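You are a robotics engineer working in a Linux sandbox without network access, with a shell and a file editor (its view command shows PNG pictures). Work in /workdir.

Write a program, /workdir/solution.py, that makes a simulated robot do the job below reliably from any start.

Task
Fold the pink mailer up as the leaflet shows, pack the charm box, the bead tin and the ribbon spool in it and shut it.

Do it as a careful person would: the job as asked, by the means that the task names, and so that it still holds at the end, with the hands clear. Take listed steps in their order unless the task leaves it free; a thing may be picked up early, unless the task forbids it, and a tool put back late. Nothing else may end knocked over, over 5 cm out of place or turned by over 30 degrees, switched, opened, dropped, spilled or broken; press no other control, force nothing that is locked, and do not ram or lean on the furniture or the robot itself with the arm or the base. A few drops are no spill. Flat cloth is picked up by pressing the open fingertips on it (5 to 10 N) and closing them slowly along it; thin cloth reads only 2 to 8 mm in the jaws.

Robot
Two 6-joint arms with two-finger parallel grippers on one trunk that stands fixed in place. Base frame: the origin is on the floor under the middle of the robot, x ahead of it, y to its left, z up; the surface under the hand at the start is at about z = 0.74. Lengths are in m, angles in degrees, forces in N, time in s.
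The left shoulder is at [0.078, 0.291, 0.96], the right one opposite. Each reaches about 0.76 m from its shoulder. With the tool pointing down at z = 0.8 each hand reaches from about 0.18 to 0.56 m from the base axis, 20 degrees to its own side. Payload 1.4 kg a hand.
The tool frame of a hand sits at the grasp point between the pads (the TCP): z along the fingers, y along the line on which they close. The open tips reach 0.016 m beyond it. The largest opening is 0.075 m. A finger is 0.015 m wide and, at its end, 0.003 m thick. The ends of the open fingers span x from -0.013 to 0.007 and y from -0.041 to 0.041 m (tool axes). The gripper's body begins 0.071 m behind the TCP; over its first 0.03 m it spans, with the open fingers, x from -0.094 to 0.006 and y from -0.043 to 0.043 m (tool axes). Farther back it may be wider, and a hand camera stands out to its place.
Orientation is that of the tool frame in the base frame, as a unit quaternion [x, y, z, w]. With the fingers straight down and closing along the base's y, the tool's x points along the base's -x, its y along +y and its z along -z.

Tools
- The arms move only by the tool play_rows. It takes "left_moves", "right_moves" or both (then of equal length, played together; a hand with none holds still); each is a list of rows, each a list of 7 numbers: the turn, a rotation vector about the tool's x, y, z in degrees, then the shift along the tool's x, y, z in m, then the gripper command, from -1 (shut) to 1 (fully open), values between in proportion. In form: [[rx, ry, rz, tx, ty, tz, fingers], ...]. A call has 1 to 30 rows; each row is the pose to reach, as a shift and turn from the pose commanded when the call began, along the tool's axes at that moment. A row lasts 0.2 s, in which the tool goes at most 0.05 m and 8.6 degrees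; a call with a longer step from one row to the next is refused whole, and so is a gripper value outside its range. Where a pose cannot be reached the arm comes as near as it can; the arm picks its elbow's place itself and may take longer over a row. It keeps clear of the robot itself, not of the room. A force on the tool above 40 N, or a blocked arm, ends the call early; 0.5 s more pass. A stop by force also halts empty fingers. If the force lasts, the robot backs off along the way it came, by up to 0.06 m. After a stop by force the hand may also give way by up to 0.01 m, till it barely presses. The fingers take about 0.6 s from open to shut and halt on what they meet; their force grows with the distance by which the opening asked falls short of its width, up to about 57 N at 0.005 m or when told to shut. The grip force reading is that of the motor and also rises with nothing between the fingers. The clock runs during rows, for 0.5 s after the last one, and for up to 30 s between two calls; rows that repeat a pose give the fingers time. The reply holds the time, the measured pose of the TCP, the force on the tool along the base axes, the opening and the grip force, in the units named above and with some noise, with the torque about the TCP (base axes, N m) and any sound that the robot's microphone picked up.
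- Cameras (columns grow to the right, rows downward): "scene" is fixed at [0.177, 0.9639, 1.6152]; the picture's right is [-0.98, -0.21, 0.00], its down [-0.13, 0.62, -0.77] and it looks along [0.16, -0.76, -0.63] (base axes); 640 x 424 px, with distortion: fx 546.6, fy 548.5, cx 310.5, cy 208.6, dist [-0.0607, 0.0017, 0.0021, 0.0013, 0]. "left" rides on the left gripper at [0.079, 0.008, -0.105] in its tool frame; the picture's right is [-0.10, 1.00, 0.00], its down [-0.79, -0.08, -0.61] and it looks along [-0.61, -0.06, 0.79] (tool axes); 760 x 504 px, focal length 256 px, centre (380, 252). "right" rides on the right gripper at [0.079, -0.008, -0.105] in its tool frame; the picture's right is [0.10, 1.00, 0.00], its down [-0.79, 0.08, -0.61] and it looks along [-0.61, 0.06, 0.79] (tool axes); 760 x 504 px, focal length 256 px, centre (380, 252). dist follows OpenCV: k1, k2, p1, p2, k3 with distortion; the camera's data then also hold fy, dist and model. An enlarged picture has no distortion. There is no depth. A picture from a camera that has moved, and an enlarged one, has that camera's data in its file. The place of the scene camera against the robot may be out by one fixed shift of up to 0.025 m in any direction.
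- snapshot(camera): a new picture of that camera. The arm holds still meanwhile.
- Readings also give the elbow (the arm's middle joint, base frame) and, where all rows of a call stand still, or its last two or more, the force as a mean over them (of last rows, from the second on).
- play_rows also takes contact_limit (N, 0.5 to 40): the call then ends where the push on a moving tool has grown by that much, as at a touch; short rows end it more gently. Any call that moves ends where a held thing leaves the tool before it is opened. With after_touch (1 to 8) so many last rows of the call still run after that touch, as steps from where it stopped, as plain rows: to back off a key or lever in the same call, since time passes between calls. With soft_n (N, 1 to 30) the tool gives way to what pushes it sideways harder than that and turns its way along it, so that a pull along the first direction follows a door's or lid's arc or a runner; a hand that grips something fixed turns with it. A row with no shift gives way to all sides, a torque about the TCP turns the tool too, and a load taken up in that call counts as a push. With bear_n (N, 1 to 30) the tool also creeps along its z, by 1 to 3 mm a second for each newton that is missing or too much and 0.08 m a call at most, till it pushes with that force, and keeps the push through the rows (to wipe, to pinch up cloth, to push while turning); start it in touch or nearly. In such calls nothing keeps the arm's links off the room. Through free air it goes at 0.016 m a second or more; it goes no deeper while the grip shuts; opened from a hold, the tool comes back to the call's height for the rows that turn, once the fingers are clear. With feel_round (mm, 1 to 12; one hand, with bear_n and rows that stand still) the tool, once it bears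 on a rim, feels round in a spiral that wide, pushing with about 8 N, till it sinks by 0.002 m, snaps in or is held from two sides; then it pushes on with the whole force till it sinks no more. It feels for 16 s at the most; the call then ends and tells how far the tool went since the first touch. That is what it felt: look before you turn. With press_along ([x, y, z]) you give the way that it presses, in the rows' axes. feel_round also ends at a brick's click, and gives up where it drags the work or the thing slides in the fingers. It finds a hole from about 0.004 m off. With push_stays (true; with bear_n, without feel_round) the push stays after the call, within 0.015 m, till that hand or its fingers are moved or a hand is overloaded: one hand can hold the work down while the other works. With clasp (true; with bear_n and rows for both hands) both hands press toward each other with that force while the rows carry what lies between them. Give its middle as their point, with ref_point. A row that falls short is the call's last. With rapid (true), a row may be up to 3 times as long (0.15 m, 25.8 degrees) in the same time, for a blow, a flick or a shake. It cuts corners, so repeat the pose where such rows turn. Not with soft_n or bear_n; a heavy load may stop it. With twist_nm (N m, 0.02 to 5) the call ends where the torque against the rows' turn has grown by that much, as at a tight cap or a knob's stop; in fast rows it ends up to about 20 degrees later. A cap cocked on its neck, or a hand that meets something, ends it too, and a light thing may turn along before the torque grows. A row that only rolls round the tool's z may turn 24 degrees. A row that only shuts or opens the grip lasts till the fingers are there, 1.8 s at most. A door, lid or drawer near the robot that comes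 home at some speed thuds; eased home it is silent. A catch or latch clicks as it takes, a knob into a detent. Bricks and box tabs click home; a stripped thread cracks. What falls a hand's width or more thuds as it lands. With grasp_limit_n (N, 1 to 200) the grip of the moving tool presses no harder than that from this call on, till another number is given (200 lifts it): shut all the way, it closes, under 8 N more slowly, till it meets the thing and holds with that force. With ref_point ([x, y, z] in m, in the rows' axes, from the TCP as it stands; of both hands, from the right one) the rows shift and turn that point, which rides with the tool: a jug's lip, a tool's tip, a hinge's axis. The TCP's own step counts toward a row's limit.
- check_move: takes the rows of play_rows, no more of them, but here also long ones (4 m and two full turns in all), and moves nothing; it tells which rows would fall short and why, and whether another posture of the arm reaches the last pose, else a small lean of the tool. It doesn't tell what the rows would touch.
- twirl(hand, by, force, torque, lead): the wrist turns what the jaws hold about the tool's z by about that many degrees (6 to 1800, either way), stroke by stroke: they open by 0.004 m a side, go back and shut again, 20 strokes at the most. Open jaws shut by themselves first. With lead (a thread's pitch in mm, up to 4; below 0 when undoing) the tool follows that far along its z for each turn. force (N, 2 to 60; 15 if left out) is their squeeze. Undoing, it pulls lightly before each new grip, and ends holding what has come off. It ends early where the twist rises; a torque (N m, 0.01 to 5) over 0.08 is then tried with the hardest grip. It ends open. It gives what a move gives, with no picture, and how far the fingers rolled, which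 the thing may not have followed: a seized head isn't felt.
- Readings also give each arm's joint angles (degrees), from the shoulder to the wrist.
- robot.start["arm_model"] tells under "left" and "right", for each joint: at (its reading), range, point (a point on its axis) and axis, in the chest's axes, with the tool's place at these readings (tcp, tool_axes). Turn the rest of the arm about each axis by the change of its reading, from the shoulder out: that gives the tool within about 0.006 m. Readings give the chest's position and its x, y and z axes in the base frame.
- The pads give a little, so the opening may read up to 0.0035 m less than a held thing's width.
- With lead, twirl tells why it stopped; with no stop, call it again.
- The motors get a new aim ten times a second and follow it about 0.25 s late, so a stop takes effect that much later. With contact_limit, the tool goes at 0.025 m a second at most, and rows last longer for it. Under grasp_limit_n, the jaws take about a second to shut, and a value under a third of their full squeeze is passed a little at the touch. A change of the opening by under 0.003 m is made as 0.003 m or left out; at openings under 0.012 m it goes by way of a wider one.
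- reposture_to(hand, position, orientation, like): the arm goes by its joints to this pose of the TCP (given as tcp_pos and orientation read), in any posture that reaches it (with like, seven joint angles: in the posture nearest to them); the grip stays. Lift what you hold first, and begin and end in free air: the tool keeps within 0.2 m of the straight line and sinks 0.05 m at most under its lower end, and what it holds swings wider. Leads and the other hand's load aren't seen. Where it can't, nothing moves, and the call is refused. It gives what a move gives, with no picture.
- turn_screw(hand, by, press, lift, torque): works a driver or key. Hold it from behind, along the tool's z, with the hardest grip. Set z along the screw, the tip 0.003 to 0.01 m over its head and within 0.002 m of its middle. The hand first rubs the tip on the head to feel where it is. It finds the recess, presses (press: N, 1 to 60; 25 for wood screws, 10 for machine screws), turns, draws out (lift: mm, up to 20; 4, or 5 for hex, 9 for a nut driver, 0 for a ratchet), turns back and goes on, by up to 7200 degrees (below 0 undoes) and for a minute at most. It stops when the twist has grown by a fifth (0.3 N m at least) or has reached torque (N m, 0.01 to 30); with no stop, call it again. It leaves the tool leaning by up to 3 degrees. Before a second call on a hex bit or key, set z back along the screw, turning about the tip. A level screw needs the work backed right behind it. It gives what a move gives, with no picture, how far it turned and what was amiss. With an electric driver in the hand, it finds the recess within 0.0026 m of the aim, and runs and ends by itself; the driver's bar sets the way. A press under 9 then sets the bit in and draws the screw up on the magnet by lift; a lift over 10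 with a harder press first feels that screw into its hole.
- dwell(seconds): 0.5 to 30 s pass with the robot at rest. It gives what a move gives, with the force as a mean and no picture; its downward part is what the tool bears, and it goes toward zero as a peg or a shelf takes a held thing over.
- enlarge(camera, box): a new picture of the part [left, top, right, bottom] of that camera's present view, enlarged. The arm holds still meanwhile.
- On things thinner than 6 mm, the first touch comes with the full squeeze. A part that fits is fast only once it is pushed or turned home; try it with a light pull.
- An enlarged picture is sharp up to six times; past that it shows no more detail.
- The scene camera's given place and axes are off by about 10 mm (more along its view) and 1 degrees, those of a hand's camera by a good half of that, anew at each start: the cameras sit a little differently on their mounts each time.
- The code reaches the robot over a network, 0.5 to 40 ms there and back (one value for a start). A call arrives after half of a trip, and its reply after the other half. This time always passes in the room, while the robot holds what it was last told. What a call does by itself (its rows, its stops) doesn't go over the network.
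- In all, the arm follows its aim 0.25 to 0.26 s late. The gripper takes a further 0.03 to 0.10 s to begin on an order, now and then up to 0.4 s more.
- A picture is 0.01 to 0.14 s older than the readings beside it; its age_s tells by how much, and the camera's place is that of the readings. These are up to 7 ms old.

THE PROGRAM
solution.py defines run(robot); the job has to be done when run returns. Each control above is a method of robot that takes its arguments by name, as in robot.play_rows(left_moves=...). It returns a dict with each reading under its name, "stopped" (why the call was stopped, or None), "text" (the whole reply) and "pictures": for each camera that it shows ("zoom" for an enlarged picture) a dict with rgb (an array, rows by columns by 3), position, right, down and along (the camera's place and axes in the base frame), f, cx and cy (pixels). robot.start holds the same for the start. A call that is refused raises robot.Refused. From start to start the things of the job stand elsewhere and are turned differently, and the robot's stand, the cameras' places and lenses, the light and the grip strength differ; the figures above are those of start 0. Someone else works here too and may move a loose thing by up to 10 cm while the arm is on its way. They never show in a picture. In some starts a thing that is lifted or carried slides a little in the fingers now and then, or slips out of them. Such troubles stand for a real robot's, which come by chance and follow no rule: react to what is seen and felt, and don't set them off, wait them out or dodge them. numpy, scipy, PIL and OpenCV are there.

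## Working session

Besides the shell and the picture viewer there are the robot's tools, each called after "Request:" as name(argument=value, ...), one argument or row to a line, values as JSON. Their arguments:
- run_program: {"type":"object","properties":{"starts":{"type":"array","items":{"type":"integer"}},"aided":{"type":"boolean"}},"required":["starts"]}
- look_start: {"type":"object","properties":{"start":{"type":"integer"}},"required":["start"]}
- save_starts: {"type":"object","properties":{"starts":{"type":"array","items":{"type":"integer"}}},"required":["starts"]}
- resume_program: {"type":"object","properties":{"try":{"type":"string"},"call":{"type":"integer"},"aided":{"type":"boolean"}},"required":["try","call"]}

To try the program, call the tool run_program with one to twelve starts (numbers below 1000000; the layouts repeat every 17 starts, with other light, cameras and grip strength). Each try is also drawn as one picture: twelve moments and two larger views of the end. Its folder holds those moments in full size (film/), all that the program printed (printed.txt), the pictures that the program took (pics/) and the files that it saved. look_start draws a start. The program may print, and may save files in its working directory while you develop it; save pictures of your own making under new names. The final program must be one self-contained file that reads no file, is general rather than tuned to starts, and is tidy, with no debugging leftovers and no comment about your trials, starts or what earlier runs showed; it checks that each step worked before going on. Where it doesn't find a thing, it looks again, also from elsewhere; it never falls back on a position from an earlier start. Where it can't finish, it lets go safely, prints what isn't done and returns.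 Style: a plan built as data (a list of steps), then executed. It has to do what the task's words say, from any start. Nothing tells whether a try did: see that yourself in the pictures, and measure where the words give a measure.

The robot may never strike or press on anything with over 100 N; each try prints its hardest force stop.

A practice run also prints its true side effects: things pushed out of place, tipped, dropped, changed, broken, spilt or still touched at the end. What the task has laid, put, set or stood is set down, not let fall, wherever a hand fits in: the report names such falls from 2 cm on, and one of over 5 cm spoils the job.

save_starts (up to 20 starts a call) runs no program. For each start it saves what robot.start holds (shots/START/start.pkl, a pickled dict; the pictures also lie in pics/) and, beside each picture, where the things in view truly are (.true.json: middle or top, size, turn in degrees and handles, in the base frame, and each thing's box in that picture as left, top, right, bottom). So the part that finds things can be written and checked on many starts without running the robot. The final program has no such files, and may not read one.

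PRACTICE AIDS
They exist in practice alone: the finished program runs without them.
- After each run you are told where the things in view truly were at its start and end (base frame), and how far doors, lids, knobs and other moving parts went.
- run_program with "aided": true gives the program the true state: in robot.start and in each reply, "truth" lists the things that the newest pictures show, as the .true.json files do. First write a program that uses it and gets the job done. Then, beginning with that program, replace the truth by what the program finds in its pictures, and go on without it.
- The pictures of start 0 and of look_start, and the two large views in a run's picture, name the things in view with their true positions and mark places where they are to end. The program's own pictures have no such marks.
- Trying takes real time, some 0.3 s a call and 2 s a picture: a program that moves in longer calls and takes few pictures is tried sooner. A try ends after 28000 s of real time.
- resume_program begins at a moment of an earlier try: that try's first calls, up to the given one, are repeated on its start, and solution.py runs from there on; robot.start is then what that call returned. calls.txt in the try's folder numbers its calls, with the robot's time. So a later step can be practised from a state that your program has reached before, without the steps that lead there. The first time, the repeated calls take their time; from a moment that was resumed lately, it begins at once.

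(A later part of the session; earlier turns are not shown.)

```bash
cd /workdir; for r in 094_start22 094_start23 094_start25 094_start26; do echo "#### $r"; awk '/== tuck the flap in #1/{p=1} /== tuck the flap in #2/{p=0} p' runs/$r*/log.txt | grep -v stand_off | sed 's/ t0 / /; s/  */ /g' | cut -c1-170 | head -30; done
```

```text
#### 094_start22
== tuck the flap in #1 call 887 t=834
889 prop_lid:64 l[-57 145 99] e[1 0 1] f[0.2 -0.3 0.3] w0.0 r[-147 -380 213] e[2 -1 1] f[0.4 0.3 2.2] w20.2 |2,1,-0 LID=22 TF=-8
892 prop_lid:65 l[-31 65 73] e[-1 -2 0] f[0.8 -0.7 0.3] w0.0 |2,1,-0 
894 prop_lid:66 l[-28 65 64] e[2 -1 4] f[0.5 -0.6 -2] w0.0 |5,-0,-1 
896 prop_lid:67 l[-29 65 59] e[3 -1 7] f[0.3 -0.5 -11.1] w0.0 |5,-0,-1 LWT=91 LIW=88
898 tuck:85 r[11 -184 280] e[0 2 3] f[-0.7 0 1.4] w20.2 |5,-0,-1 
 seen (0.476,-0.092,-8.5) FW=95 LID=30 TF=-10 LLW=90 RLW=80 q0.87 0s ERR -2.7,0.1,-0.1 LWT=-11 BW=-5 LIW=11 LID=8 LLW=11
901 tuck:88 r[63 -2 266] e[0 2 0] f[-0.1 -0.1 0.1] w66.0 |3,-0,0 
903 tuck:89 r[46 1 215] e[-2 -1 1] f[0 -0.1 0.1] w66.0 |3,-0,0 TF=-6
905 tuck:90 r[36 1 210] e[-5 -1 1] f[-2 -0.4 1] w66.0 |2,-0,-0 LWT=94 LIW=86 TF=3
907 tuck:90 r[21 -1 204] e[-12 1 -8] f[-3.2 0.1 -0.1] w65.8 |-3,-3,-4 LID=25 TF=8
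909 tuck:92 r[1 0 192] e[-2 0 -5] f[-2.6 0.4 -3.6] w65.8 |-9,-5,-7 RLW=83 LID=30 TF=13 LLW=83
911 tuck:92 r[-1 1 189] e[-4 -1 -9] f[-2.4 0.2 -5.4] w65.8 |-10,-5,-7 LWT=95 TF=18
913 tuck:92 r[-8 1 172] e[-1 -2 -2] f[-1.6 0 -6.3] w65.8 |-10,-5,-7 TF=48
915 tuck:92 r[-7 0 158] e[-3 0 2] f[-1 -0.1 -4.7] w66.0 |-10,-5,-7 TF=77
917 tuck:92 r[-7 0 154] e[-3 0 -3] f[0.7 0 -4.3] w66.0 |-10,-5,-7 TF=84
919 tuck:92 r[-4 0 147] e[-3 0 -6] f[1.6 0.3 -4.1] w66.0 |-10,-5,-7 TF=97
921 tuck:92 r[-3 -1 135] e[0 1 -1] f[2.3 0.2 -3.3] w66.2 |-10,-6,-8 RWT=95 TF=113
923 tuck:92 r[2 -1 131] e[-1 1 -1] f[2.7 0.3 -2.9] w66.2 |-10,-5,-7 TF=120
925 tuck:95 r[4 -1 127] e[-5 1 0] f[2.6 0.2 -2.4] w58.3 |-8,-5,-6 TF=126
927 tuck:95 r[-2 -1 125] e[-2 1 2] f[1.4 0 -1] w52.3 |-8,-5,-6 LID=28 TF=123
929 tuck:96 r[-4 1 123] e[3 -1 -3] f[0.5 -0.1 -3.9] w44.4 |-8,-5,-6 RLW=81 TF=127
931 tuck:98 l[-64 152 99] e[1 0 0] f[0.3 -0.3 0.6] w0.0 |-8,-5,-6 
933 tuck:101 r[-7 2 119] e[0 -2 -6] f[-1.1 -0.2 -3.9] w44.4 |-10,-5,-5 TF=131
935 tuck:101 r[-8 2 114] e[-4 -2 -10] f[-1.5 -0.1 -5.1] w44.4 |-11,-5,-5 RLW=83 LID=30 TF=134
937 tuck:101 r[-8 2 109] e[-8 -2 -13] f[-2.6 0.1 -6.2] w44.6 |-11,-4,-5 
939 tuck:101 r[-21 3 95] e[2 -3 -7] f[-0.4 -0.6 -8.3] w44.6 |-33,-4,-1 TF=130
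941 tuck:101 r[-26 1 81] e[6 -2 0] f[-0.4 -0.6 -6] w44.6 |-48,-5,-1 TF=125
943 tuck:101 r[-28 1 81] e[3 -1 -5] f[0 -0.1 -8.2] w50.4 |-48,-5,-1 RLW=81 LID=27 TF=107
945 tuck:101 r[-28 1 82] e[-3 -1 -12] f[0.3 0.2 -10.6] w56.6 |-47,-4,-1 t2 RLW=80 LID=24 TF=93 LLW=80
#### 094_start23
== tuck the flap in #1 call 915 t=879
917 prop_lid:64 l[-56 145 99] e[1 0 1] f[1.4 -1 0.6] w0.0 r[-125 -385 215] e[2 -3 -1] f[-0 -0.4 -2] w20.2 |2,1,-0 BW=91 LID=23 TF=-8
920 prop_lid:65 l[-30 65 73] e[-2 -2 0] f[0.5 -0.5 0.1] w0.0 |2,1,-0 
922 prop_lid:66 l[-27 64 65] e[2 0 3] f[0.2 -0.2 -2.2] w0.0 |4,-1,-1 
924 prop_lid:67 l[-29 64 61] e[3 0 5] f[0.2 -0.1 -11.2] w0.0 |4,-1,-1 LIW=95 LWT=86
926 tuck:85 r[14 -169 271] e[2 -1 0] f[0.3 -0.3 0.1] w20.2 |4,-1,-1 
 seen (0.475,-0.092,-11.3) FW=94 LID=32 TF=-11 LLW=85 RLW=83 q0.89 0s ERR -0.9,0.5,0.4 BW=-5 LIW=5 LWT=-5 LID=9
929 tuck:88 r[58 -1 266] e[-2 1 -1] f[1.8 0.9 -1.1] w65.6 |1,-0,-0 
931 tuck:89 r[43 1 214] e[-5 -1 -1] f[-1.3 -0.3 1.1] w65.6 |1,-0,-0 RLW=80 TF=-5
933 tuck:90 r[32 1 208] e[-8 -1 -1] f[-2.2 -0.1 0.7] w65.6 |1,-0,-0 LIW=91 LWT=90 TF=5
935 tuck:90 r[17 -2 203] e[-9 2 -7] f[-2.7 0.3 -0.9] w65.3 |-7,-5,-5 LIW=86 LWT=94 LID=25 TF=7
937 tuck:92 r[-1 -1 193] e[-1 1 -7] f[-2.6 0.4 -3.8] w65.3 |-13,-7,-8 RLW=83 LID=30 TF=10
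939 tuck:92 r[-4 0 189] e[-2 0 -9] f[-2.4 0.2 -5.7] w65.3 |-13,-7,-8 TF=18
941 tuck:92 r[-11 1 171] e[2 -1 -2] f[-1.2 0.2 -6.8] w65.3 |-13,-7,-8 TF=48 LLW=84
943 tuck:92 r[-10 0 156] e[-2 0 3] f[-0.4 0.1 -5.5] w65.6 |-13,-7,-8 TF=78
945 tuck:92 r[-8 -1 151] e[-3 1 -2] f[0.7 0.2 -4.3] w65.6 |-13,-7,-8 TF=90
947 tuck:92 r[-7 -1 146] e[-1 1 -6] f[2 0.4 -4.6] w65.9 |-13,-7,-8 LID=32 TF=95
949 tuck:92 r[-8 -1 134] e[4 1 -1] f[3.7 0.3 -4.2] w65.9 |-13,-7,-8 RLW=86 LID=35 TF=110 LLW=86
951 tuck:92 r[-1 -1 129] e[0 1 1] f[4.2 0.5 -3] w65.9 |-13,-7,-8 TF=126
953 tuck:95 r[1 0 124] e[-4 0 2] f[3 0.2 -2] w58.2 |-12,-7,-8 RLW=84 LID=32 TF=131
955 tuck:95 r[-3 0 120] e[-2 0 6] f[1.8 0 -1.3] w52.2 |-12,-7,-8 LID=30 TF=127 LLW=83
957 tuck:96 r[-6 2 119] e[4 -2 1] f[0.7 -0.1 -2.8] w46.1 |-12,-7,-8 TF=130
959 tuck:98 l[-63 152 100] e[0 1 0] f[0.3 -0.3 0.1] w0.0 |-12,-6,-8 RWT=95
961 tuck:101 r[-11 0 115] e[3 -1 -2] f[-0.8 -0.1 -3.9] w46.4 |-15,-7,-7 TF=132
963 tuck:101 r[-11 1 111] e[-2 -1 -7] f[-1.4 -0.1 -4.6] w46.4 |-16,-6,-7 
965 tuck:101 r[-10 1 105] e[-6 -1 -9] f[-2.7 0.2 -4.5] w46.7 |-17,-7,-7 
967 tuck:101 r[-19 2 90] e[0 -2 -3] f[-1.8 -0.2 -4.7] w46.7 |-34,-5,-1 TF=126
969 tuck:101 r[-24 0 81] e[3 0 0] f[-1 -0.1 -4.3] w46.4 |-45,-6,-1 TF=120
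971 tuck:101 r[-26 1 81] e[0 -1 -6] f[0 0.3 -6.7] w50.2 |-46,-5,-1 RLW=81 LID=27 TF=110
973 tuck:101 r[-28 1 83] e[-4 -1 -12] f[-0 0.3 -10.8] w56.3 |-47,-5,-1 RLW=79 LID=23 TF=92 LLW=79
#### 094_start25
== tuck the flap in #1 call 882 t=820
884 prop_lid:64 l[-57 143 98] e[2 2 2] f[-0.3 0.9 1] w0.0 r[-118 -388 216] e[0 -2 -2] f[-0.2 -0.1 -1.7] w20.1 |1,-1,-0 LID=24 TF=-9
887 prop_lid:65 l[-31 65 73] e[-1 -2 0] f[0 -0.1 0.1] w0.0 |1,-1,-0 
889 prop_lid:66 l[-25 64 67] e[-1 0 1] f[-0.3 0.1 -2.1] w0.0 |5,-3,-1 
891 prop_lid:67 l[-27 62 63] e[1 2 3] f[-0.6 1 -11] w0.0 |5,-3,-1 LWT=87 LIW=94
893 tuck:85 r[23 -175 277] e[1 0 1] f[0.2 -0.1 0.2] w20.1 |5,-3,-1 
 seen (0.472,-0.089,-11.6) FW=95 LID=32 TF=-14 LLW=86 RLW=85 q0.86 0s ERR -0.6,2.9,0.2 LWT=-6 LIW=5 LID=9 TF=-5
896 tuck:88 r[55 -2 264] e[0 2 0] f[-0.1 -0 0.3] w65.5 |1,-3,-0 
898 tuck:89 r[41 0 215] e[-4 0 -2] f[-1.1 -0.5 0.2] w65.5 |1,-3,-0 TF=-7
900 tuck:90 r[25 0 206] e[-2 0 1] f[-1.6 -0.3 0.7] w65.5 |1,-3,-0 LWT=94 LIW=86 RLW=84 LID=28 TF=-3
902 tuck:90 r[18 0 201] e[-10 0 -6] f[-2.6 -0.2 -0.6] w65.4 |-0,-3,-1 TF=-1
904 tuck:92 r[3 -1 192] e[-6 1 -6] f[-3.6 0.1 -3.7] w65.3 |-5,-6,-3 TF=18
906 tuck:92 r[-2 1 185] e[-5 -1 -7] f[-3.4 0.1 -5.7] w65.3 |-5,-6,-4 LID=30 TF=28
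908 tuck:92 r[-7 1 169] e[-5 -1 0] f[-2.8 0 -5.9] w65.3 |-5,-6,-4 TF=56
910 tuck:92 r[-3 0 158] e[-10 0 1] f[-1.6 0 -5.5] w65.4 |-5,-6,-4 TF=77
912 tuck:92 r[-16 0 145] e[3 0 4] f[1.5 -0.1 -3.4] w65.7 |-5,-6,-4 LLW=88 RLW=88 LID=40 TF=68
914 tuck:92 r[-18 1 139] e[9 -1 0] f[3.1 -0.2 -3.5] w65.8 |-5,-6,-4 LID=42 TF=71
916 tuck:92 r[-15 1 129] e[10 -1 3] f[4.6 -0.1 -3.7] w65.8 |-5,-6,-3 LID=44 TF=87
918 tuck:92 r[-7 1 124] e[6 -1 5] f[5.3 0.2 -2.8] w66.0 |-4,-6,-3 TF=105
920 tuck:95 r[-5 1 124] e[1 -1 2] f[4.2 0.1 -3.4] w58.2 |1,-4,-1 TF=107
922 tuck:95 r[-8 -2 121] e[1 2 4] f[2 -0 -1.4] w52.4 |1,-4,-0 
924 tuck:96 r[-14 0 115] e[11 0 4] f[1.4 -0 -1.7] w46.4 |1,-4,-0 LID=46
926 tuck:98 l[-61 150 101] e[1 3 1] f[-0.7 1.1 0.6] w0.0 |6,-3,0 
928 tuck:101 r[-18 0 108] e[10 0 4] f[-0.2 -0.2 -1.8] w46.0 |6,-3,0 LID=51 TF=105
930 tuck:101 r[-24 -1 99] e[11 1 4] f[0.4 -0.2 -3.3] w46.0 |6,-3,-0 LID=57 TF=103
932 tuck:101 r[-27 -1 94] e[10 1 1] f[0.8 0.1 -3.1] w46.0 |6,-3,0 LID=60
934 tuck:101 r[-27 -3 92] e[7 3 -6] f[2.3 0.9 -5.5] w46.2 |6,-2,0 
 ! 936 stopped in row 1 (right hand): the held thing left the tool; the commanded pose is now the measured one
938 tuck:101 r[-27 -3 91] e[5 2 -11] f[2.8 0.8 -8.8] w46.0 |8,-3,0 
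940 tuck:101 r[-42 -1 59] e[15 1 16] f[-0.3 -0.4 -2.5] w50.3 |9,-4,0 LID=85 TF=62
#### 094_start26
== tuck the flap in #1 call 887 t=825
889 prop_lid:64 l[-59 142 99] e[3 4 1] f[-0.5 1.3 0] w0.0 r[-143 -377 216] e[1 -2 -2] f[0.1 -0.4 -1.2] w20.1 |2,2,0 LID=24 TF=-10
892 prop_lid:65 l[-31 64 74] e[-1 0 -1] f[0.1 0.3 0.7] w0.0 |2,2,0 
894 prop_lid:66 l[-29 63 64] e[4 1 4] f[-0 0.3 -2.6] w0.0 |3,0,-0 
896 prop_lid:67 l[-31 62 60] e[6 1 6] f[0.5 0.2 -10.8] w0.0 |3,-0,-0 LWT=84 LIW=96
898 tuck:85 r[18 -171 277] e[0 -1 1] f[0.3 -0.2 -0.1] w20.1 |3,-0,-0 
 seen (0.478,-0.096,-8.6) FW=95 LID=29 TF=-11 LLW=88 RLW=96 q0.83 0s ERR -1.3,0.2,-0.0 FW=5 LLW=5 LID=6 RLW=14
901 tuck:88 r[64 2 272] e[-3 -2 -6] f[2.2 0.6 -1.4] w66.3 |1,-0,0 
903 tuck:89 r[46 1 215] e[-4 -1 0] f[-0 -0.1 -0.4] w66.3 |1,-0,0 LWT=86 LIW=94 RLW=80
905 tuck:90 r[36 1 211] e[-8 -1 -1] f[-1.5 -0.1 0] w66.3 |1,-0,0 LWT=88 LIW=92 TF=-0
907 tuck:90 r[19 -1 204] e[-13 1 -9] f[-2.1 0.6 -1.8] w66.3 |-5,-4,-4 LWT=91 LIW=89 LID=26 TF=7
909 tuck:92 r[-3 0 191] e[0 0 -6] f[-2.1 0.4 -3.6] w66.0 |-13,-6,-8 LWT=95 LIW=85 LLW=84 LID=31 RLW=84 TF=13
911 tuck:92 r[-10 2 184] e[2 -2 -5] f[-1.2 0.1 -3.9] w66.3 |-13,-6,-8 LLW=86 LID=35 RLW=86
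913 tuck:92 r[-19 2 163] e[7 -2 5] f[-0.1 -0 -3.1] w66.3 |-13,-6,-8 LLW=88 LID=44 RLW=88 TF=11
915 tuck:92 r[-18 1 161] e[5 -1 -3] f[1.5 -0.1 -5.6] w66.3 |-13,-6,-8 TF=12
917 tuck:92 r[-16 0 157] e[3 0 -9] f[2.8 0.1 -7.7] w66.3 |-13,-6,-8 TF=20
919 tuck:92 r[-15 1 153] e[5 -1 -14] f[5.7 -0 -10.7] w66.7 |-13,-6,-8 TF=31
921 tuck:92 r[0 3 152] e[-5 -3 -19] f[6.2 -0.1 -10.4] w66.7 |-13,-6,-8 TF=19
923 tuck:92 r[32 10 128] e[-33 -10 0] f[0.4 -0.7 -2.6] w66.3 |-13,-6,-8 TF=13
Trouble as it went to tuck the flap in: the tuck flap has not given way
 seen (0.461,-0.100,-16.6) FW=94 LID=34 TF=12 LLW=88 RLW=98 q0.93 1s ERR -1.0,-1.2,0.2 LWT=-14 LIW=14 LLW=5 LID=6 RWT=-13 RLW=15
```

```bash
cd /workdir; for r in 093_start21 093_start22 093_start24 093_start25 093_start31 093_start32 093_start18 093_start19; do echo "#### $r"; awk '/== fold the lid.s wings in #1/{p=1} /== tuck the flap in #2/{p=0} p' runs/$r*/log.txt | grep -E 'both:|tuck:(8[5-9]|9[0-1])|seen|Trouble' | sed 's/ t0 / /; s/  */ /g' | cut -c1-190 | tail -n +4 | head -13; done | head -70
```

```text
#### 093_start21
809 both:40 l[-23 83 77] e[1 -1 0] f[1.2 -0.2 -2] w2.0 r[-24 -79 75] e[1 -3 3] f[2.3 -0.4 -2.7] w2.0 |-3,2,1 RLW=89 LLW=88
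 seen (0.461,-0.129,-11.8) FW=92 BW=92 LID=27 TF=-7 LLW=91 RLW=84 q0.97 1s ERR -0.6,-0.7,-0.1 LLW=6
831 tuck:85 r[17 -187 280] e[1 1 -1] f[0.3 0.1 -0.6] w20.1 |3,-1,-1 
 seen (0.462,-0.128,-12.7) FW=92 BW=92 LID=28 TF=-11 LLW=91 RLW=84 q0.89 0s ERR -1.8,2.6,0.0 LLW=6
834 tuck:88 r[21 0 253] e[0 0 1] f[0.7 0.1 -0.3] w66.0 |2,-3,-0 
836 tuck:89 r[30 3 214] e[-1 -4 -2] f[0.4 -0.2 -1.1] w66.0 |2,-3,-0 
838 tuck:90 r[18 3 205] e[-3 -3 1] f[-0.3 -0.4 -0.7] w65.8 |2,-3,-0 LWT=88 LIW=91 LID=31 TF=-4
840 tuck:90 r[-5 3 187] e[-4 -3 0] f[-1.2 -0.5 0.1] w65.8 |2,-3,-0 RLW=88 LID=42 LLW=88
 seen (0.460,-0.130,-12.1) FW=90 BW=91 LID=91 TF=84 q0.98 1s ERR -0.8,0.4,-0.0 LWT=-14 LIW=14 RLW=-5 TF=-5
#### 093_start22
#### 093_start24
#### 093_start25
863 both:40 l[-18 80 84] e[0 2 -1] f[0.8 0.4 -3.2] w2.1 r[-18 -84 80] e[0 2 3] f[-0.3 0.1 -1.6] w2.1 |4,-2,-1 LLW=91 RLW=88
 seen (0.472,-0.089,-9.5) FW=94 BW=92 LID=25 TF=-11 LLW=91 RLW=85 q0.90 1s ERR -0.5,1.3,-0.2 LLW=7
885 tuck:85 r[21 -176 275] e[-1 1 3] f[-0 -0.1 0.4] w20.1 |4,-3,-1 
 seen (0.475,-0.090,-10.6) FW=94 BW=92 LID=27 TF=-14 LLW=82 RLW=86 q0.82 0s ERR -0.3,3.1,-0.3 LWT=-6 LIW=5
888 tuck:88 r[25 -2 255] e[0 2 1] f[-0.1 0.2 0.7] w65.7 |0,-3,0 LLW=82
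890 tuck:89 r[30 0 215] e[3 0 -1] f[-0 -0.1 0.5] w65.7 |0,-3,0 LID=25
892 tuck:90 r[15 -3 203] e[5 3 5] f[0.1 -0 0.2] w65.7 |0,-3,0 
894 tuck:90 r[-10 -2 184] e[2 2 4] f[-0.1 0.1 1] w65.7 |0,-3,0 
 seen (0.499,-0.107,-6.0) FW=95 BW=92 LID=51 TF=-34 q0.89 1s ERR -1.1,1.7,0.1 LWT=-14 LIW=13
#### 093_start31
#### 093_start32
#### 093_start18
#### 093_start19
```

```bash
cd /workdir; cat dev/plan.py; cat src/e_track.py
```

```text
import sys; sys.path.insert(0,'/workdir/dev')
from dv import *
def hand_cloud(w=0.0,side='right'):
    P=[]
    zs=[16,12,8,2,-4,-10,-18,-26,-34,-42,-52,-60,-68]
    for z in zs:
        x0=np.interp(-z,[-16,8,42,52,68],[-7,-27,-62,-96,-96]); t=np.interp(-z,[-16,8,42,52,68],[3.3,7,24,27,29])
        for x in np.linspace(x0,7,max(2,int((7-x0)/12)+2)):
            for s in(1,-1):
                P.append((x,s*(t+w*500),z,0))
                if w>0.01 or x in(x0,7): P.append((x,s*w*500,z,0))
    for x in np.linspace(-85,-4,6):
        for y in np.linspace(-33,33,5):
            if x in(-85,-4) or abs(y)==33: P.append((x,y,-80,11))
    P+=[(-44,0,z,30) for z in(-110,-135,-160,-180)]+[(-84,0,-100,16)]+[(x,0,-123,7) for x in range(-10,70,12)]+[(84,8*SIGN[side],-118,20)]
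    P=np.array(P,float)/1000
    return P[:,:3],P[:,3]
def ik(side,T):
    """vectorised; returns room (deg), q-ish, extra spheres"""
    R=T[:,:3,:3]; W=T[:,:3,3]+R@np.array([-.044,0,-.167]); b=np.array([.06,.3*SIGN[side],.96])
    d=W-b; r=np.hypot(d[:,0],d[:,1]); e=np.c_[d[:,:2]/r[:,None],0*r]; n=np.cross(Z,e); z=R[:,:,2]
    zr=(z*e).sum(1); zn=(z*n).sum(1); pitch=np.degrees(np.arctan2(-z[:,2],zr)); j5=np.degrees(np.arcsin(np.clip(zn,-1,1)))
    d4=e*cos(pitch)[:,None]-Z*sin(pitch)[:,None]; a5=-e*sin(pitch)[:,None]-Z*cos(pitch)[:,None]
    j6=np.degrees(np.arctan2((np.cross(a5,R[:,:,0])*z).sum(1),(a5*R[:,:,0]).sum(1)))
    pr=r-.02-.0737*cos(pitch); pz=d[:,2]+.0737*sin(pitch); D=np.hypot(pr,pz); L1,L2=.264,.2522
    c=(D*D-L1*L1-L2*L2)/(2*L1*L2); bend=np.degrees(np.arccos(np.clip(c,-1,1)))
    up=np.degrees(np.arctan2(pz,pr)+np.arctan2(L2*sin(bend),L1+L2*cos(bend))); j2=90-up; j3=bend+13.7; j4=pitch-j2-(j3-90)
    room=np.min([88-abs(j4),75-abs(j5),118-abs(j6),j3-35,175-j3,118-j2],axis=0); room[c>1]=-30
    J4=W-.0737*d4; El=b+e*(.02+L1*cos(up))[:,None]+Z*(L1*sin(up))[:,None]
    ex=np.stack([W-a5*.04,W-a5*.062,J4,J4*.8+El*.2,J4*.6+El*.4,J4*.4+El*.6,J4*.2+El*.8,El],1)
    return room,np.c_[j2,j3,j4,j5,j6],ex
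EXR=np.array([.03,.03,.042,.035,.035,.035,.035,.045])
def panel_dist(P,poses,names=None):
    out={}
    for n,T in poses.items():
        if names is not None and n not in names: continue
        L=(P-T[:3,3].astype(np.float32))@T[:3,:3].astype(np.float32); C=PANELS[n].corners[:,:2]; E=np.roll(C,-1,0)-C
        N=np.c_[E[:,1],-E[:,0]]/np.linalg.norm(E,axis=1)[:,None]
        d2=(L[...,:2]@N.T.astype(np.float32)-(N*C).sum(1).astype(np.float32)).max(-1)
        out[n]=np.hypot(np.maximum(d2,0),L[...,2])-CARD/2
    return out
def body(side,T,w,M):
    """points (box frame) and radii of hands at box-frame poses T"""
    P,r=hand_cloud(w,side); room,q,ex=ik(side,M@T)
    pts=np.concatenate([np.einsum('nij,pj->npi',T[:,:3,:3],P)+T[:,None,:3,3],app(inv(M),ex)],1)
    far=np.r_[np.minimum(np.linalg.norm(P-(0,w/2,.016),axis=1),np.linalg.norm(P-(0,-w/2,.016),axis=1)),np.full(len(EXR),.2)]
    return pts.astype(np.float32),np.r_[r,EXR],far,room,q
def gaps(side,T,w,M,angles,other=None,skip=(),near=0.012):
    """clearances (m) per obstacle, as dict of (N,P) arrays"""
    pts,r,far,room,q=body(side,T,w,M)
    g={n:d-r for n,d in panel_dist(pts,fold(angles)).items() if n not in skip}
    g['table']=pts[...,2]-r
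    Wd=app(M,pts); g['plate']=np.hypot(np.maximum(Wd[...,0]-.175,0),np.maximum(np.maximum(.775-Wd[...,2],Wd[...,2]-.86),0))-r
    if other is not None:
        from scipy.spatial import cKDTree
        op,orr,_,_,_=body(other[0],other[1][None],other[2],M); op=op[0]
        sm=orr==0; d=cKDTree(op[sm]).query(pts,distance_upper_bound=.1)[0]
        big=(np.linalg.norm(pts[:,:,None]-op[~sm],axis=-1)-orr[~sm]).min(-1)
        g['other']=np.minimum(d,big)-r-.018
    return g,far,room,q
def show(tag,side,T,w,Ms,angles,other=None,skip=()):
    res={};rooms=[]
    for M in Ms:
        g,far,room,q=gaps(side,T[None],w,M,angles,other,skip); rooms.append(room[0])
        for n,d in g.items():
            d=np.where(far>0.02,d[0],1); i=d.argmin()
            if d[i]<res.get(n,(1,))[0]: res[n]=(d[i],far[i])
    inv_={v:k for k,v in ABB.items()}
    low=' '.join(f'{inv_.get(n,n)}:{d*1000:.0f}@{f*1000:.0f}' for n,(d,f) in sorted(res.items(),key=lambda x:x[1]) if d<0.016)
    print(f'{tag:9s}z{np.round(T[:3,2],2)} x{np.round(T[:3,0],2)} room',np.round(rooms).astype(int),'q',np.round(q[0]).astype(int),low)
def grid(step=12):
    Rs=[]
    for t in np.arange(0,97,step):
        for a in np.arange(0,360,360/max(1,round(360*sin(min(t,90))/step))):
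            z=np.array([sin(t)*cos(a),sin(t)*sin(a),-cos(t)]); R0=rot(np.cross(-Z,z)+1e-9,t)@frame(-Z,-X)
            Rs+=[R0@rot(Z,s) for s in np.arange(0,360,15)]
    return np.array(Rs)
GRID=grid()
def at_tip(R,p,at=(0,0,.016)):
    T=np.tile(np.eye(4),(len(R),1,1)); T[:,:3,:3]=R; T[:,:3,3]=p-R@np.array(at); return T
def cost(side,T,w,Ms,angles_list,other=None,skip=(),want=.016,slope=.3):
    c=np.zeros(len(T))
    for M in Ms: c+=np.maximum(14-ik(side,M@T)[0],0)**2*1.0
    ok=np.nonzero(c<300)[0]; c[c>=300]=1e5
    for i in range(0,len(ok),300):
        j=ok[i:i+300]; worst=np.zeros(len(j))
        for k,A in enumerate(angles_list):
            g,far,_,_=gaps(side,T[j],w,Ms[0],A,other if k==0 else None,skip)
            need=np.minimum(want,slope*far-.003)
            for n,d in g.items():
                v=np.maximum(need-d,0)*1000; worst=np.maximum(worst,v.max(1)**2+0.15*(v**2).sum(1))
        c[j]+=worst
    return c
def sweep(side,frames,Ms,w=0.0,other=None,smooth=0.01,extra=None,**kw):
    """frames: list of (tag, tip, angles, skip). DP over orientations."""
    C=[]
    for tag,p,A,skip in frames:
        c=cost(side,at_tip(GRID,p),w,Ms,A if isinstance(A,list) else [A],other,skip,**kw)
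        if extra: c=c+extra(tag,GRID)
        C.append(c)
    keep=[np.argsort(c)[:500] for c in C]; tot=C[0][keep[0]]; back=[]
    for k in range(1,len(C)):
        tr=np.einsum('aij,bij->ab',GRID[keep[k]],GRID[keep[k-1]]); d=np.degrees(np.arccos(np.clip((tr-1)/2,-1,1)))
        m=tot[None]+smooth*d**2; back.append(m.argmin(1)); tot=m.min(1)+C[k][keep[k]]
    i=tot.argmin(); idx=[i]
    for bk in back[::-1]: i=bk[i]; idx.append(i)
    Rs=[GRID[keep[k][i]] for k,i in enumerate(idx[::-1])]; out=[]
    for (tag,p,A,skip),R in zip(frames,Rs):
        T=at_tip(R[None],p)[0]; out.append(T); show(tag,side,T,w,Ms,A[-1] if isinstance(A,list) else A,other,skip)
    return out
def on(panel,A,x,y,off=0.0065):
    return app(fold(A)[ABB[panel]],(x,y,-off))
def TT(p,z,x,at=(0,0,.016)): return tool(np.eye(4),p,z,x,at)
MS=[on_table(.37,-.15,0),on_table(.38,-.24,0)]
if __name__=='__main__':
    st=pickle.load(open('/workdir/shots/3/start.pkl','rb')); U=np.random.default_rng(0).uniform
    for s in SIDES:
        a=Arm(st,s)
        for _ in range(3):
            T=downward(U((.3,-.1,.78),(.45,.1,.9)),*U(-40,40,3)); br=np.degrees(np.arctan2(*(T[:2,3]-a.points[0,:2])[::-1]))
            print(s,a.solve(T,np.array([br*a.axes[0,2],30,100,50,90,0]))[0].round()[1:],ik(s,T[None])[1][0].round())
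    print(len(GRID),len(hand_cloud()[0]))
def cmd(side,T,f,M):
    """box-frame commanded pose for a box-frame pose and push"""
    global _B
    if '_B' not in globals(): _B=load(None,'035_start3','rheld')
    a=_B.arms[side]; W=M@T; br=np.degrees(np.arctan2(*(W[:2,3]-a.points[0,:2])[::-1]))
    q,_=a.joints_for(W,np.array([br*a.axes[0,2],30,100,50,90,0])); g=a.give(q,M[:3,:3]@np.array(f,float))
    return inv(M)@a.true_pose(q+g)
def pair(tag,L,fl,wl,R,fr,wr,Ms):
    out=[]
    for M in Ms:
        g,far,_,_=gaps('left',cmd('left',L,fl,M)[None],wl,M,{},('right',cmd('right',R,fr,M),wr)); d=g['other'][0]; out.append(f'{d.min()*1000:.0f}@{far[d.argmin()]*1000:.0f}')
    print(tag,'hand-hand',out)
# ---------------------------------------------------------------- following the mailer as it is folded

NAMES = list(PANELS)
CORNERS = np.array([np.pad(panel.corners, ((0, 8 - len(panel.corners)), (0, 0)), "edge") for panel in PANELS.values()])
INWARD = np.cross(Z, np.roll(CORNERS, -1, axis=1) - CORNERS)
MARKS = [edge_marks(panel.corners, 0.006) for panel in PANELS.values()]
MARK_POINTS, MARK_DIRECTIONS = (np.vstack(part) for part in zip(*MARKS))
MARK_PANELS = np.repeat(range(len(NAMES)), [len(points) for points, _ in MARKS])


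def hangs_from(name, crease):
    return name is not None and (name == crease or hangs_from(PANELS[name].parent, crease))


HANGS_FROM = np.array([[hangs_from(name, crease) for crease in NAMES] for name in NAMES])


class Shape:
    """A state of the mailer. While it is tipped, its back wall lies on the table."""

    def __init__(self, M, angles):
        self.M, self.angles = M, {name: angles.get(name, 0.0) for name in NAMES[1:]}
        self.tipped = angles.get("tipped", 0) > 0
        self.angles["tipped"] = max(self.angles["back wall"], 1e-3) * self.tipped
        self.poses = M @ np.array(list(fold(self.angles).values()))

    def bent(self, changes):
        return Shape(self.M, {**self.angles, **changes})

    def moved(self, x, y, yaw):
        other = copy(self)
        other.M = self.M @ pose(rot(Z, yaw), (x, y, 0))
        other.poses = other.M @ inv(self.M) @ self.poses
        return other

    def first_hit(self, eye, points):
        """For the line of sight through each point: the first panel on it, and how far behind the point that is."""
        turns = self.poses[:, :3, :3]
        eyes, rays = (eye - self.poses[:, None, :3, 3]) @ turns, (points - eye) @ turns
        share = -eyes[..., 2] / (rays[..., 2] + 1e-12)
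        sides = (eyes + share[..., None] * rays) @ INWARD.transpose(0, 2, 1) - (CORNERS * INWARD).sum(2)[:, None]
        share = np.where((sides >= 0).all(2) & (share > 0), share, np.inf)
        return share.argmin(0), (share.min(0) - 1) * np.linalg.norm(points - eye, axis=1)

    def edges(self, picture):
        """The edge points that the camera should see: panel, place, pixel, outward normal, and whether no card is behind."""
        eye, turns, origins = picture.pose[:3, 3], self.poses[MARK_PANELS, :3, :3], self.poses[MARK_PANELS, :3, 3]
        faces = turns[..., 2] * np.sign(((eye - origins) * turns[..., 2]).sum(1, keepdims=True))
        points = np.einsum("nij,nj->ni", turns, MARK_POINTS) + origins + faces * CARD / 2
        directions = np.einsum("nij,nj->ni", turns, MARK_DIRECTIONS)
        outward = np.cross(points - eye, directions)
        outward *= np.sign((outward * np.cross(directions, turns[..., 2])).sum(1, keepdims=True))
        outward /= np.linalg.norm(outward, axis=1, keepdims=True) + 1e-12
        beside, gap = self.first_hit(eye, points + 0.003 * outward)
        level = (np.abs((self.poses[beside, :3, 2] * faces).sum(1)) > 0.85) & (gap < 0.015)
        pixels, normals = across_edges(picture, points, directions, outward)
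        shown = ((pixels > 4) & (pixels < np.array(picture.light.shape[::-1]) - 5)).all(1)
        shown &= (self.first_hit(eye, points)[1] > -0.002) & ~level & (gap > -0.004)
        return MARK_PANELS[shown], points[shown], pixels[shown], normals[shown], np.isinf(gap[shown])

    def twists(self, panels, points):
        """How fast the points move with each of: x and y (mm), the heading and the creases' angles (degrees)."""
        axes, pivots, carried = -self.poses[:, :3, 1], self.poses[:, :3, 3], HANGS_FROM[panels] * 1.0
        axes[0], pivots = Z, np.vstack([self.M[:3, 3], pivots[1:]])
        carried[:, NAMES.index("back wall")] -= self.tipped
        turns = np.cross(axes, points[:, None] - pivots) * carried[..., None] * np.pi / 180
        return np.concatenate([np.broadcast_to(self.M[:3, :2].T / 1000, (len(points), 2, 3)), turns], axis=1)


class View:
    """A picture, made ready to be compared with shapes of the mailer that lie about at M."""

    def __init__(self, picture, M):
        self.picture, self.card = picture, picture.card().astype(np.float32)
        self.small = cv2.resize(self.card, None, fx=0.5, fy=0.5, interpolation=cv2.INTER_AREA)
        self.scale = picture.focal[0] / max(app(inv(picture.pose), app(M, 0.04 * Z))[2], 0.1)   # pixels to the metre

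    def cover(self, shape):
        """Square centimetres of pink within the shape's silhouette, less those of other colours."""
        corners = self.picture.project(CORNERS @ shape.poses[:, :3, :3].transpose(0, 2, 1) + shape.poses[:, None, :3, 3])
        mask = np.zeros(self.small.shape, np.uint8)
        for polygon in np.round(np.clip(corners - 0.5, -4000, 4000) * 4).astype(np.int32):
            cv2.fillConvexPoly(mask, polygon, 1, shift=3)
        return self.small[mask > 0].sum() * (200 / self.scale) ** 2

    def contrast(self, pixels, normals, reach):
        """The change of shade across each normal, at offsets up to reach; none where a dark hand may be in the way."""
        offsets = np.arange(-reach - 1.5, reach + 1.6, 0.5)
        shade = profiles(self.picture.shade[..., 1], pixels, normals, offsets)
        known = profiles(self.card, pixels, normals, np.array([-3.0, 3.0])).any(1)
        return np.abs(shade[:, 4:] - shade[:, :-4]), known

    def support(self, shape):
        """The cover, and the centimetres of the shape's edges that show in the picture less those that do not."""
        _, _, pixels, normals, _ = shape.edges(self.picture)
        contrast, known = self.contrast(pixels, normals, 1)
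        return self.cover(shape) + 0.6 * (np.clip(np.nan_to_num(contrast).max(1)[known] / 0.12, 0, 1) - 0.55).sum()

    def agreement(self, shape, slack):
        """For each point of the silhouette that can be judged, whether the pink ends within the slack of it."""
        _, points, pixels, normals, outer = shape.edges(self.picture)
        depth = app(inv(self.picture.pose), points)[:, 2:]
        inside, outside = profiles(self.card, pixels, normals * self.picture.focal[0] / depth, np.array([-slack, slack]))[outer].T
        within, beyond = (shape.first_hit(self.picture.pose[:3, 3], self.picture.points(pixels, depth, normals * s))[1][outer]
                          for s in (-slack, slack))
        judged = (np.abs(inside) > 0.5) & (np.abs(outside) > 0.5) & np.isfinite(within) & np.isinf(beyond)
        return (inside > outside)[judged] & (inside * outside < 0)[judged]

    def misses(self, shape, reach):
        """How far (mm) the picture's edges lie from the shape's, and how that changes with the shape."""
        panels, points, pixels, normals, outer = shape.edges(self.picture)
        span = max(2, round(reach * self.scale))
        found, offsets = pink_ends(self.picture, pixels, normals, span)
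        if reach < 0.006:
            contrast, known = self.contrast(pixels, normals, span)
            index, peak = summit(contrast)
            found, offsets = np.where(outer, found, known & (peak > 0.08)), np.where(outer, offsets, 0.5 * index - span - 0.5)
        else:
            found &= outer
        slopes = np.stack([((self.picture.project(points + 1e-4 * axis) - pixels) * normals).sum(1) for axis in (X, Y, Z)], 1) / 1e-4
        size = np.linalg.norm(slopes, axis=1) / 1000 + 1e-9
        return (offsets / size)[found], np.einsum("nki,ni->nk", shape.twists(panels, points), slopes / size[:, None])[found]


def refine(views, shape, leeway, reaches):
    """Draw the shape's edges on to those in the pictures. Each of its measures may change by about its leeway,
    and each camera may see it a little off."""
    count, leeway = len(leeway), np.r_[leeway, np.tile((1.5, 1.5, 0.3), len(views))]
    change = np.zeros(len(leeway))
    for reach in reaches:
        parts = [view.misses(shape.moved(*off / (1000, 1000, 1)), reach) for view, off in zip(views, change[count:].reshape(-1, 3))]
        misses, slopes = (np.concatenate(part) for part in zip(*parts))
        slopes = np.c_[slopes, block_diag(*(own[:, :3] for _, own in parts))]
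        step, noise = np.zeros(len(leeway)), 1.5 + 300 * reach
        for _ in range(5):
            weighted = slopes.T / (noise ** 2 + 9 * (misses - slopes @ step) ** 2)
            step = np.linalg.solve(weighted @ slopes + np.diag(leeway ** -2.0), weighted @ misses - change / leeway ** 2)
        change += step
        shape = shape.moved(*step[:3] / (1000, 1000, 1)).bent({n: shape.angles[n] + d for n, d in zip(NAMES[1:], step[3:])})
    return shape


def settle(views, shape, steps):
    """Shift and turn the shape, by ever smaller steps, for as long as it covers more pink."""
    def cover(shape):
        return sum(view.cover(shape) for view in views)

    for step in steps:
        for _ in range(8):
            best = max([shape] + [shape.moved(*way * (step, step, 400 * step)) for way in np.r_[np.eye(3), -np.eye(3)]], key=cover)
            if best is shape:
                break
            shape = best
    return shape


def track(pictures, M, angles, outcome, locked):
    """The mailer's pose and angles, and the share of its silhouette that the pictures bear out.
    It was last at M with these angles; since then the creases in outcome were meant to take the angles given there.
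    Locked creases stay as they are."""
    views, meant = [View(picture, M) for picture in pictures], {**angles, **outcome}
    free = [name for name in NAMES[1:] if name not in locked]
    creases = [name for name in free if name in outcome]
    leeway = np.array([15, 15, 6] + [10 if name in creases else 4 if name in free else 0.01 for name in NAMES[1:]])

    def merit(shape):
        return sum(view.support(shape) for view in views) - 0.1 * sum(abs(shape.angles[n] - meant.get(n, 0)) for n in NAMES[1:])

    def agreement(shape):
        agreed = np.concatenate([view.agreement(shape, 0.006) for view in views])
        return agreed.sum() / (len(agreed) + 2)

    def fitted(shape, creases):
        shape = settle(views, shape, (0.016, 0.008, 0.004))
        for name in creases:
            ends = angles.get(name, 0), meant.get(name, 0)
            shape = max([shape] + [shape.bent({name: a}) for a in np.arange(min(ends) - 20, max(ends) + 32, 4)], key=merit)
        return refine(views, shape, leeway, (0.02, 0.012, 0.008, 0.005, 0.004, 0.003, 0.003))

    starts = [Shape(M, meant), Shape(M, angles)][:1 + bool(outcome)]
    best = max((fitted(shape, creases) for shape in starts), key=merit)
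    if agreement(best) < 0.8:
        grid = list(product(*[np.linspace(-0.12, 0.12, 9)] * 2, range(-45, 46, 15)))
        starts = [max((shape.moved(*way) for way in grid), key=lambda s: sum(view.cover(s) for view in views)) for shape in starts]
        best = max([best] + [fitted(shape, creases) for shape in starts], key=merit)
    if agreement(best) < 0.85:
        best = max(best, fitted(best, free), key=merit)
    return best.M, best.angles, agreement(best)


def in_place(picture, M, angles):
    """Whether the mailer is still at M: it is not if it would cover clearly more pink some way off."""
    view, shape = View(picture, M), Shape(M, angles)
    best = settle([view], shape, (0.016, 0.008, 0.004))
    return view.cover(best) - view.cover(shape) < 6 or np.dot(apart(best.M, M), (1, 0.0015)) < 0.0115
```

```bash
cd /workdir; ls runs/094_start20* | head -100 | tr '\n' ' '; ls runs/094_start20*/film; ls runs/094_start20*/pics | tail -30 | tr '\n' ' '; cat mont.py; cat dev/show.py
```

```text
calls.txt data_0105_box.pkl data_0112_box.pkl data_0127_box.pkl data_0142_box.pkl data_0173_box.pkl data_0204_box.pkl data_0230_box.pkl data_0254_box.pkl data_0266_box.pkl data_0293_box.pkl data_0312_box.pkl data_0324_box.pkl data_0336_box.pkl data_0359_box.pkl data_0375_box.pkl data_0387_box.pkl data_0406_box.pkl data_0418_box.pkl data_0441_box.pkl data_0455_box.pkl data_0543_box.pkl data_0555_box.pkl data_0681_box.pkl data_0704_box.pkl data_0746_box.pkl data_0750_box.pkl data_0794_box.pkl data_0798_box.pkl data_0840_box.pkl data_0844_box.pkl data_0867_box.pkl data_0879_box.pkl data_0904_box.pkl data_0925_box.pkl data_0937_box.pkl data_0975_box.pkl data_0987_box.pkl data_1045_box.pkl data_1057_box.pkl data_1105_box.pkl data_1112_box.pkl film film.png log.txt pics printed.txt solution.py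 state_0000.pkl state_0105.pkl state_0112.pkl state_0127.pkl state_0142.pkl state_0173.pkl state_0204.pkl state_0230.pkl state_0254.pkl state_0293.pkl state_0312.pkl state_0359.pkl state_0406.pkl state_0441.pkl state_0543.pkl state_0681.pkl state_0704.pkl state_0750.pkl state_0798.pkl state_0844.pkl state_0867.pkl state_0925.pkl state_0975.pkl state_1045.pkl state_1105.pkl 00_0s.png
01_34s.png
02_69s.png
03_121s.png
04_167s.png
05_240s.png
06_335s.png
07_471s.png
08_615s.png
09_762s.png
10_892s.png
11_998s.png
869_right.json 869_right.png 873_left.json 873_left.png 892_left.json 892_left.png 895_zoom.json 895_zoom.png 896_zoom.json 896_zoom.png 899_right.json 899_right.png 918_zoom.json 918_zoom.png 919_zoom.json 919_zoom.png 922_right.json 922_right.png 932_zoom.json 932_zoom.png 957_zoom.json 957_zoom.png 978_zoom.json 978_zoom.png 979_zoom.json 979_zoom.png 982_left.json 982_left.png 991_zoom.json 991_zoom.png import sys,glob
from PIL import Image, ImageDraw
def mont(files,cols,w,out='/tmp/a.png'):
    ims=[Image.open(f).convert('RGB') for f in files]
    h=int(w*ims[0].size[1]/ims[0].size[0]); rows=-(-len(ims)//cols)
    W=Image.new('RGB',(w*cols,h*rows))
    for j,(im,f) in enumerate(zip(ims,files)):
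        im=im.resize((w,h),Image.LANCZOS); ImageDraw.Draw(im).text((3,3),f.split('/')[-1][:-4],fill=(255,255,0)); W.paste(im,((j%cols)*w,(j//cols)*h))
    W.save(out)
if __name__=='__main__':
    cols,w=int(sys.argv[1]),int(sys.argv[2])
    mont(sys.argv[3:],cols,w)
import sys; sys.path.insert(0,'/workdir/dev')
from dv import *
def load(f):
    d=pickle.load(open(f,'rb')); d['pics']=[unpack_pic(p) for p in d['pictures']]; d['f']=f; return d
def draw(p,M,A,col=(0,255,0),im=None,cam=None):
    im=p.rgb.copy() if im is None else im
    for n,T in fold(A).items():
        px=p.project(app(M@T,PANELS[n].corners),cam)
        cv2.polylines(im,[np.round(np.clip(px,-3000,3000)*16).astype(np.int32)],True,col,1,cv2.LINE_AA,4)
    return im
def sheet(ims,cols,w,labels=None,out='/tmp/a.png'):
    h=int(w*422/640); W=np.zeros((h*-(-len(ims)//cols),w*cols,3),np.uint8)
    for j,im in enumerate(ims):
        im=cv2.resize(im,(w,h),interpolation=cv2.INTER_AREA)
        if labels: cv2.putText(im,labels[j],(3,12),0,.4,(255,255,0),1)
        W[j//cols*h:][:h,j%cols*w:][:,:w]=im
    cv2.imwrite(out,W[...,::-1])
if __name__=='__main__':
    ims=[];L=[]
    for f in sys.argv[4:]:
        d=load(f)
        for p in d['pics']:
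            ims.append(draw(p,d['tM'],d['tA']) if sys.argv[3]=='t' else p.rgb); L.append(f.split('_')[-2]+' '+d['step'][:28])
    sheet(ims,int(sys.argv[1]),int(sys.argv[2]),L)
```

```bash
cd /workdir; export OMP_NUM_THREADS=1; python3 dev/show.py 2 640 n runs/094_start20*/data_0925_box.pkl runs/094_start20*/data_0937_box.pkl runs/094_start20*/data_0904_box.pkl
```

```text
(no output)
```

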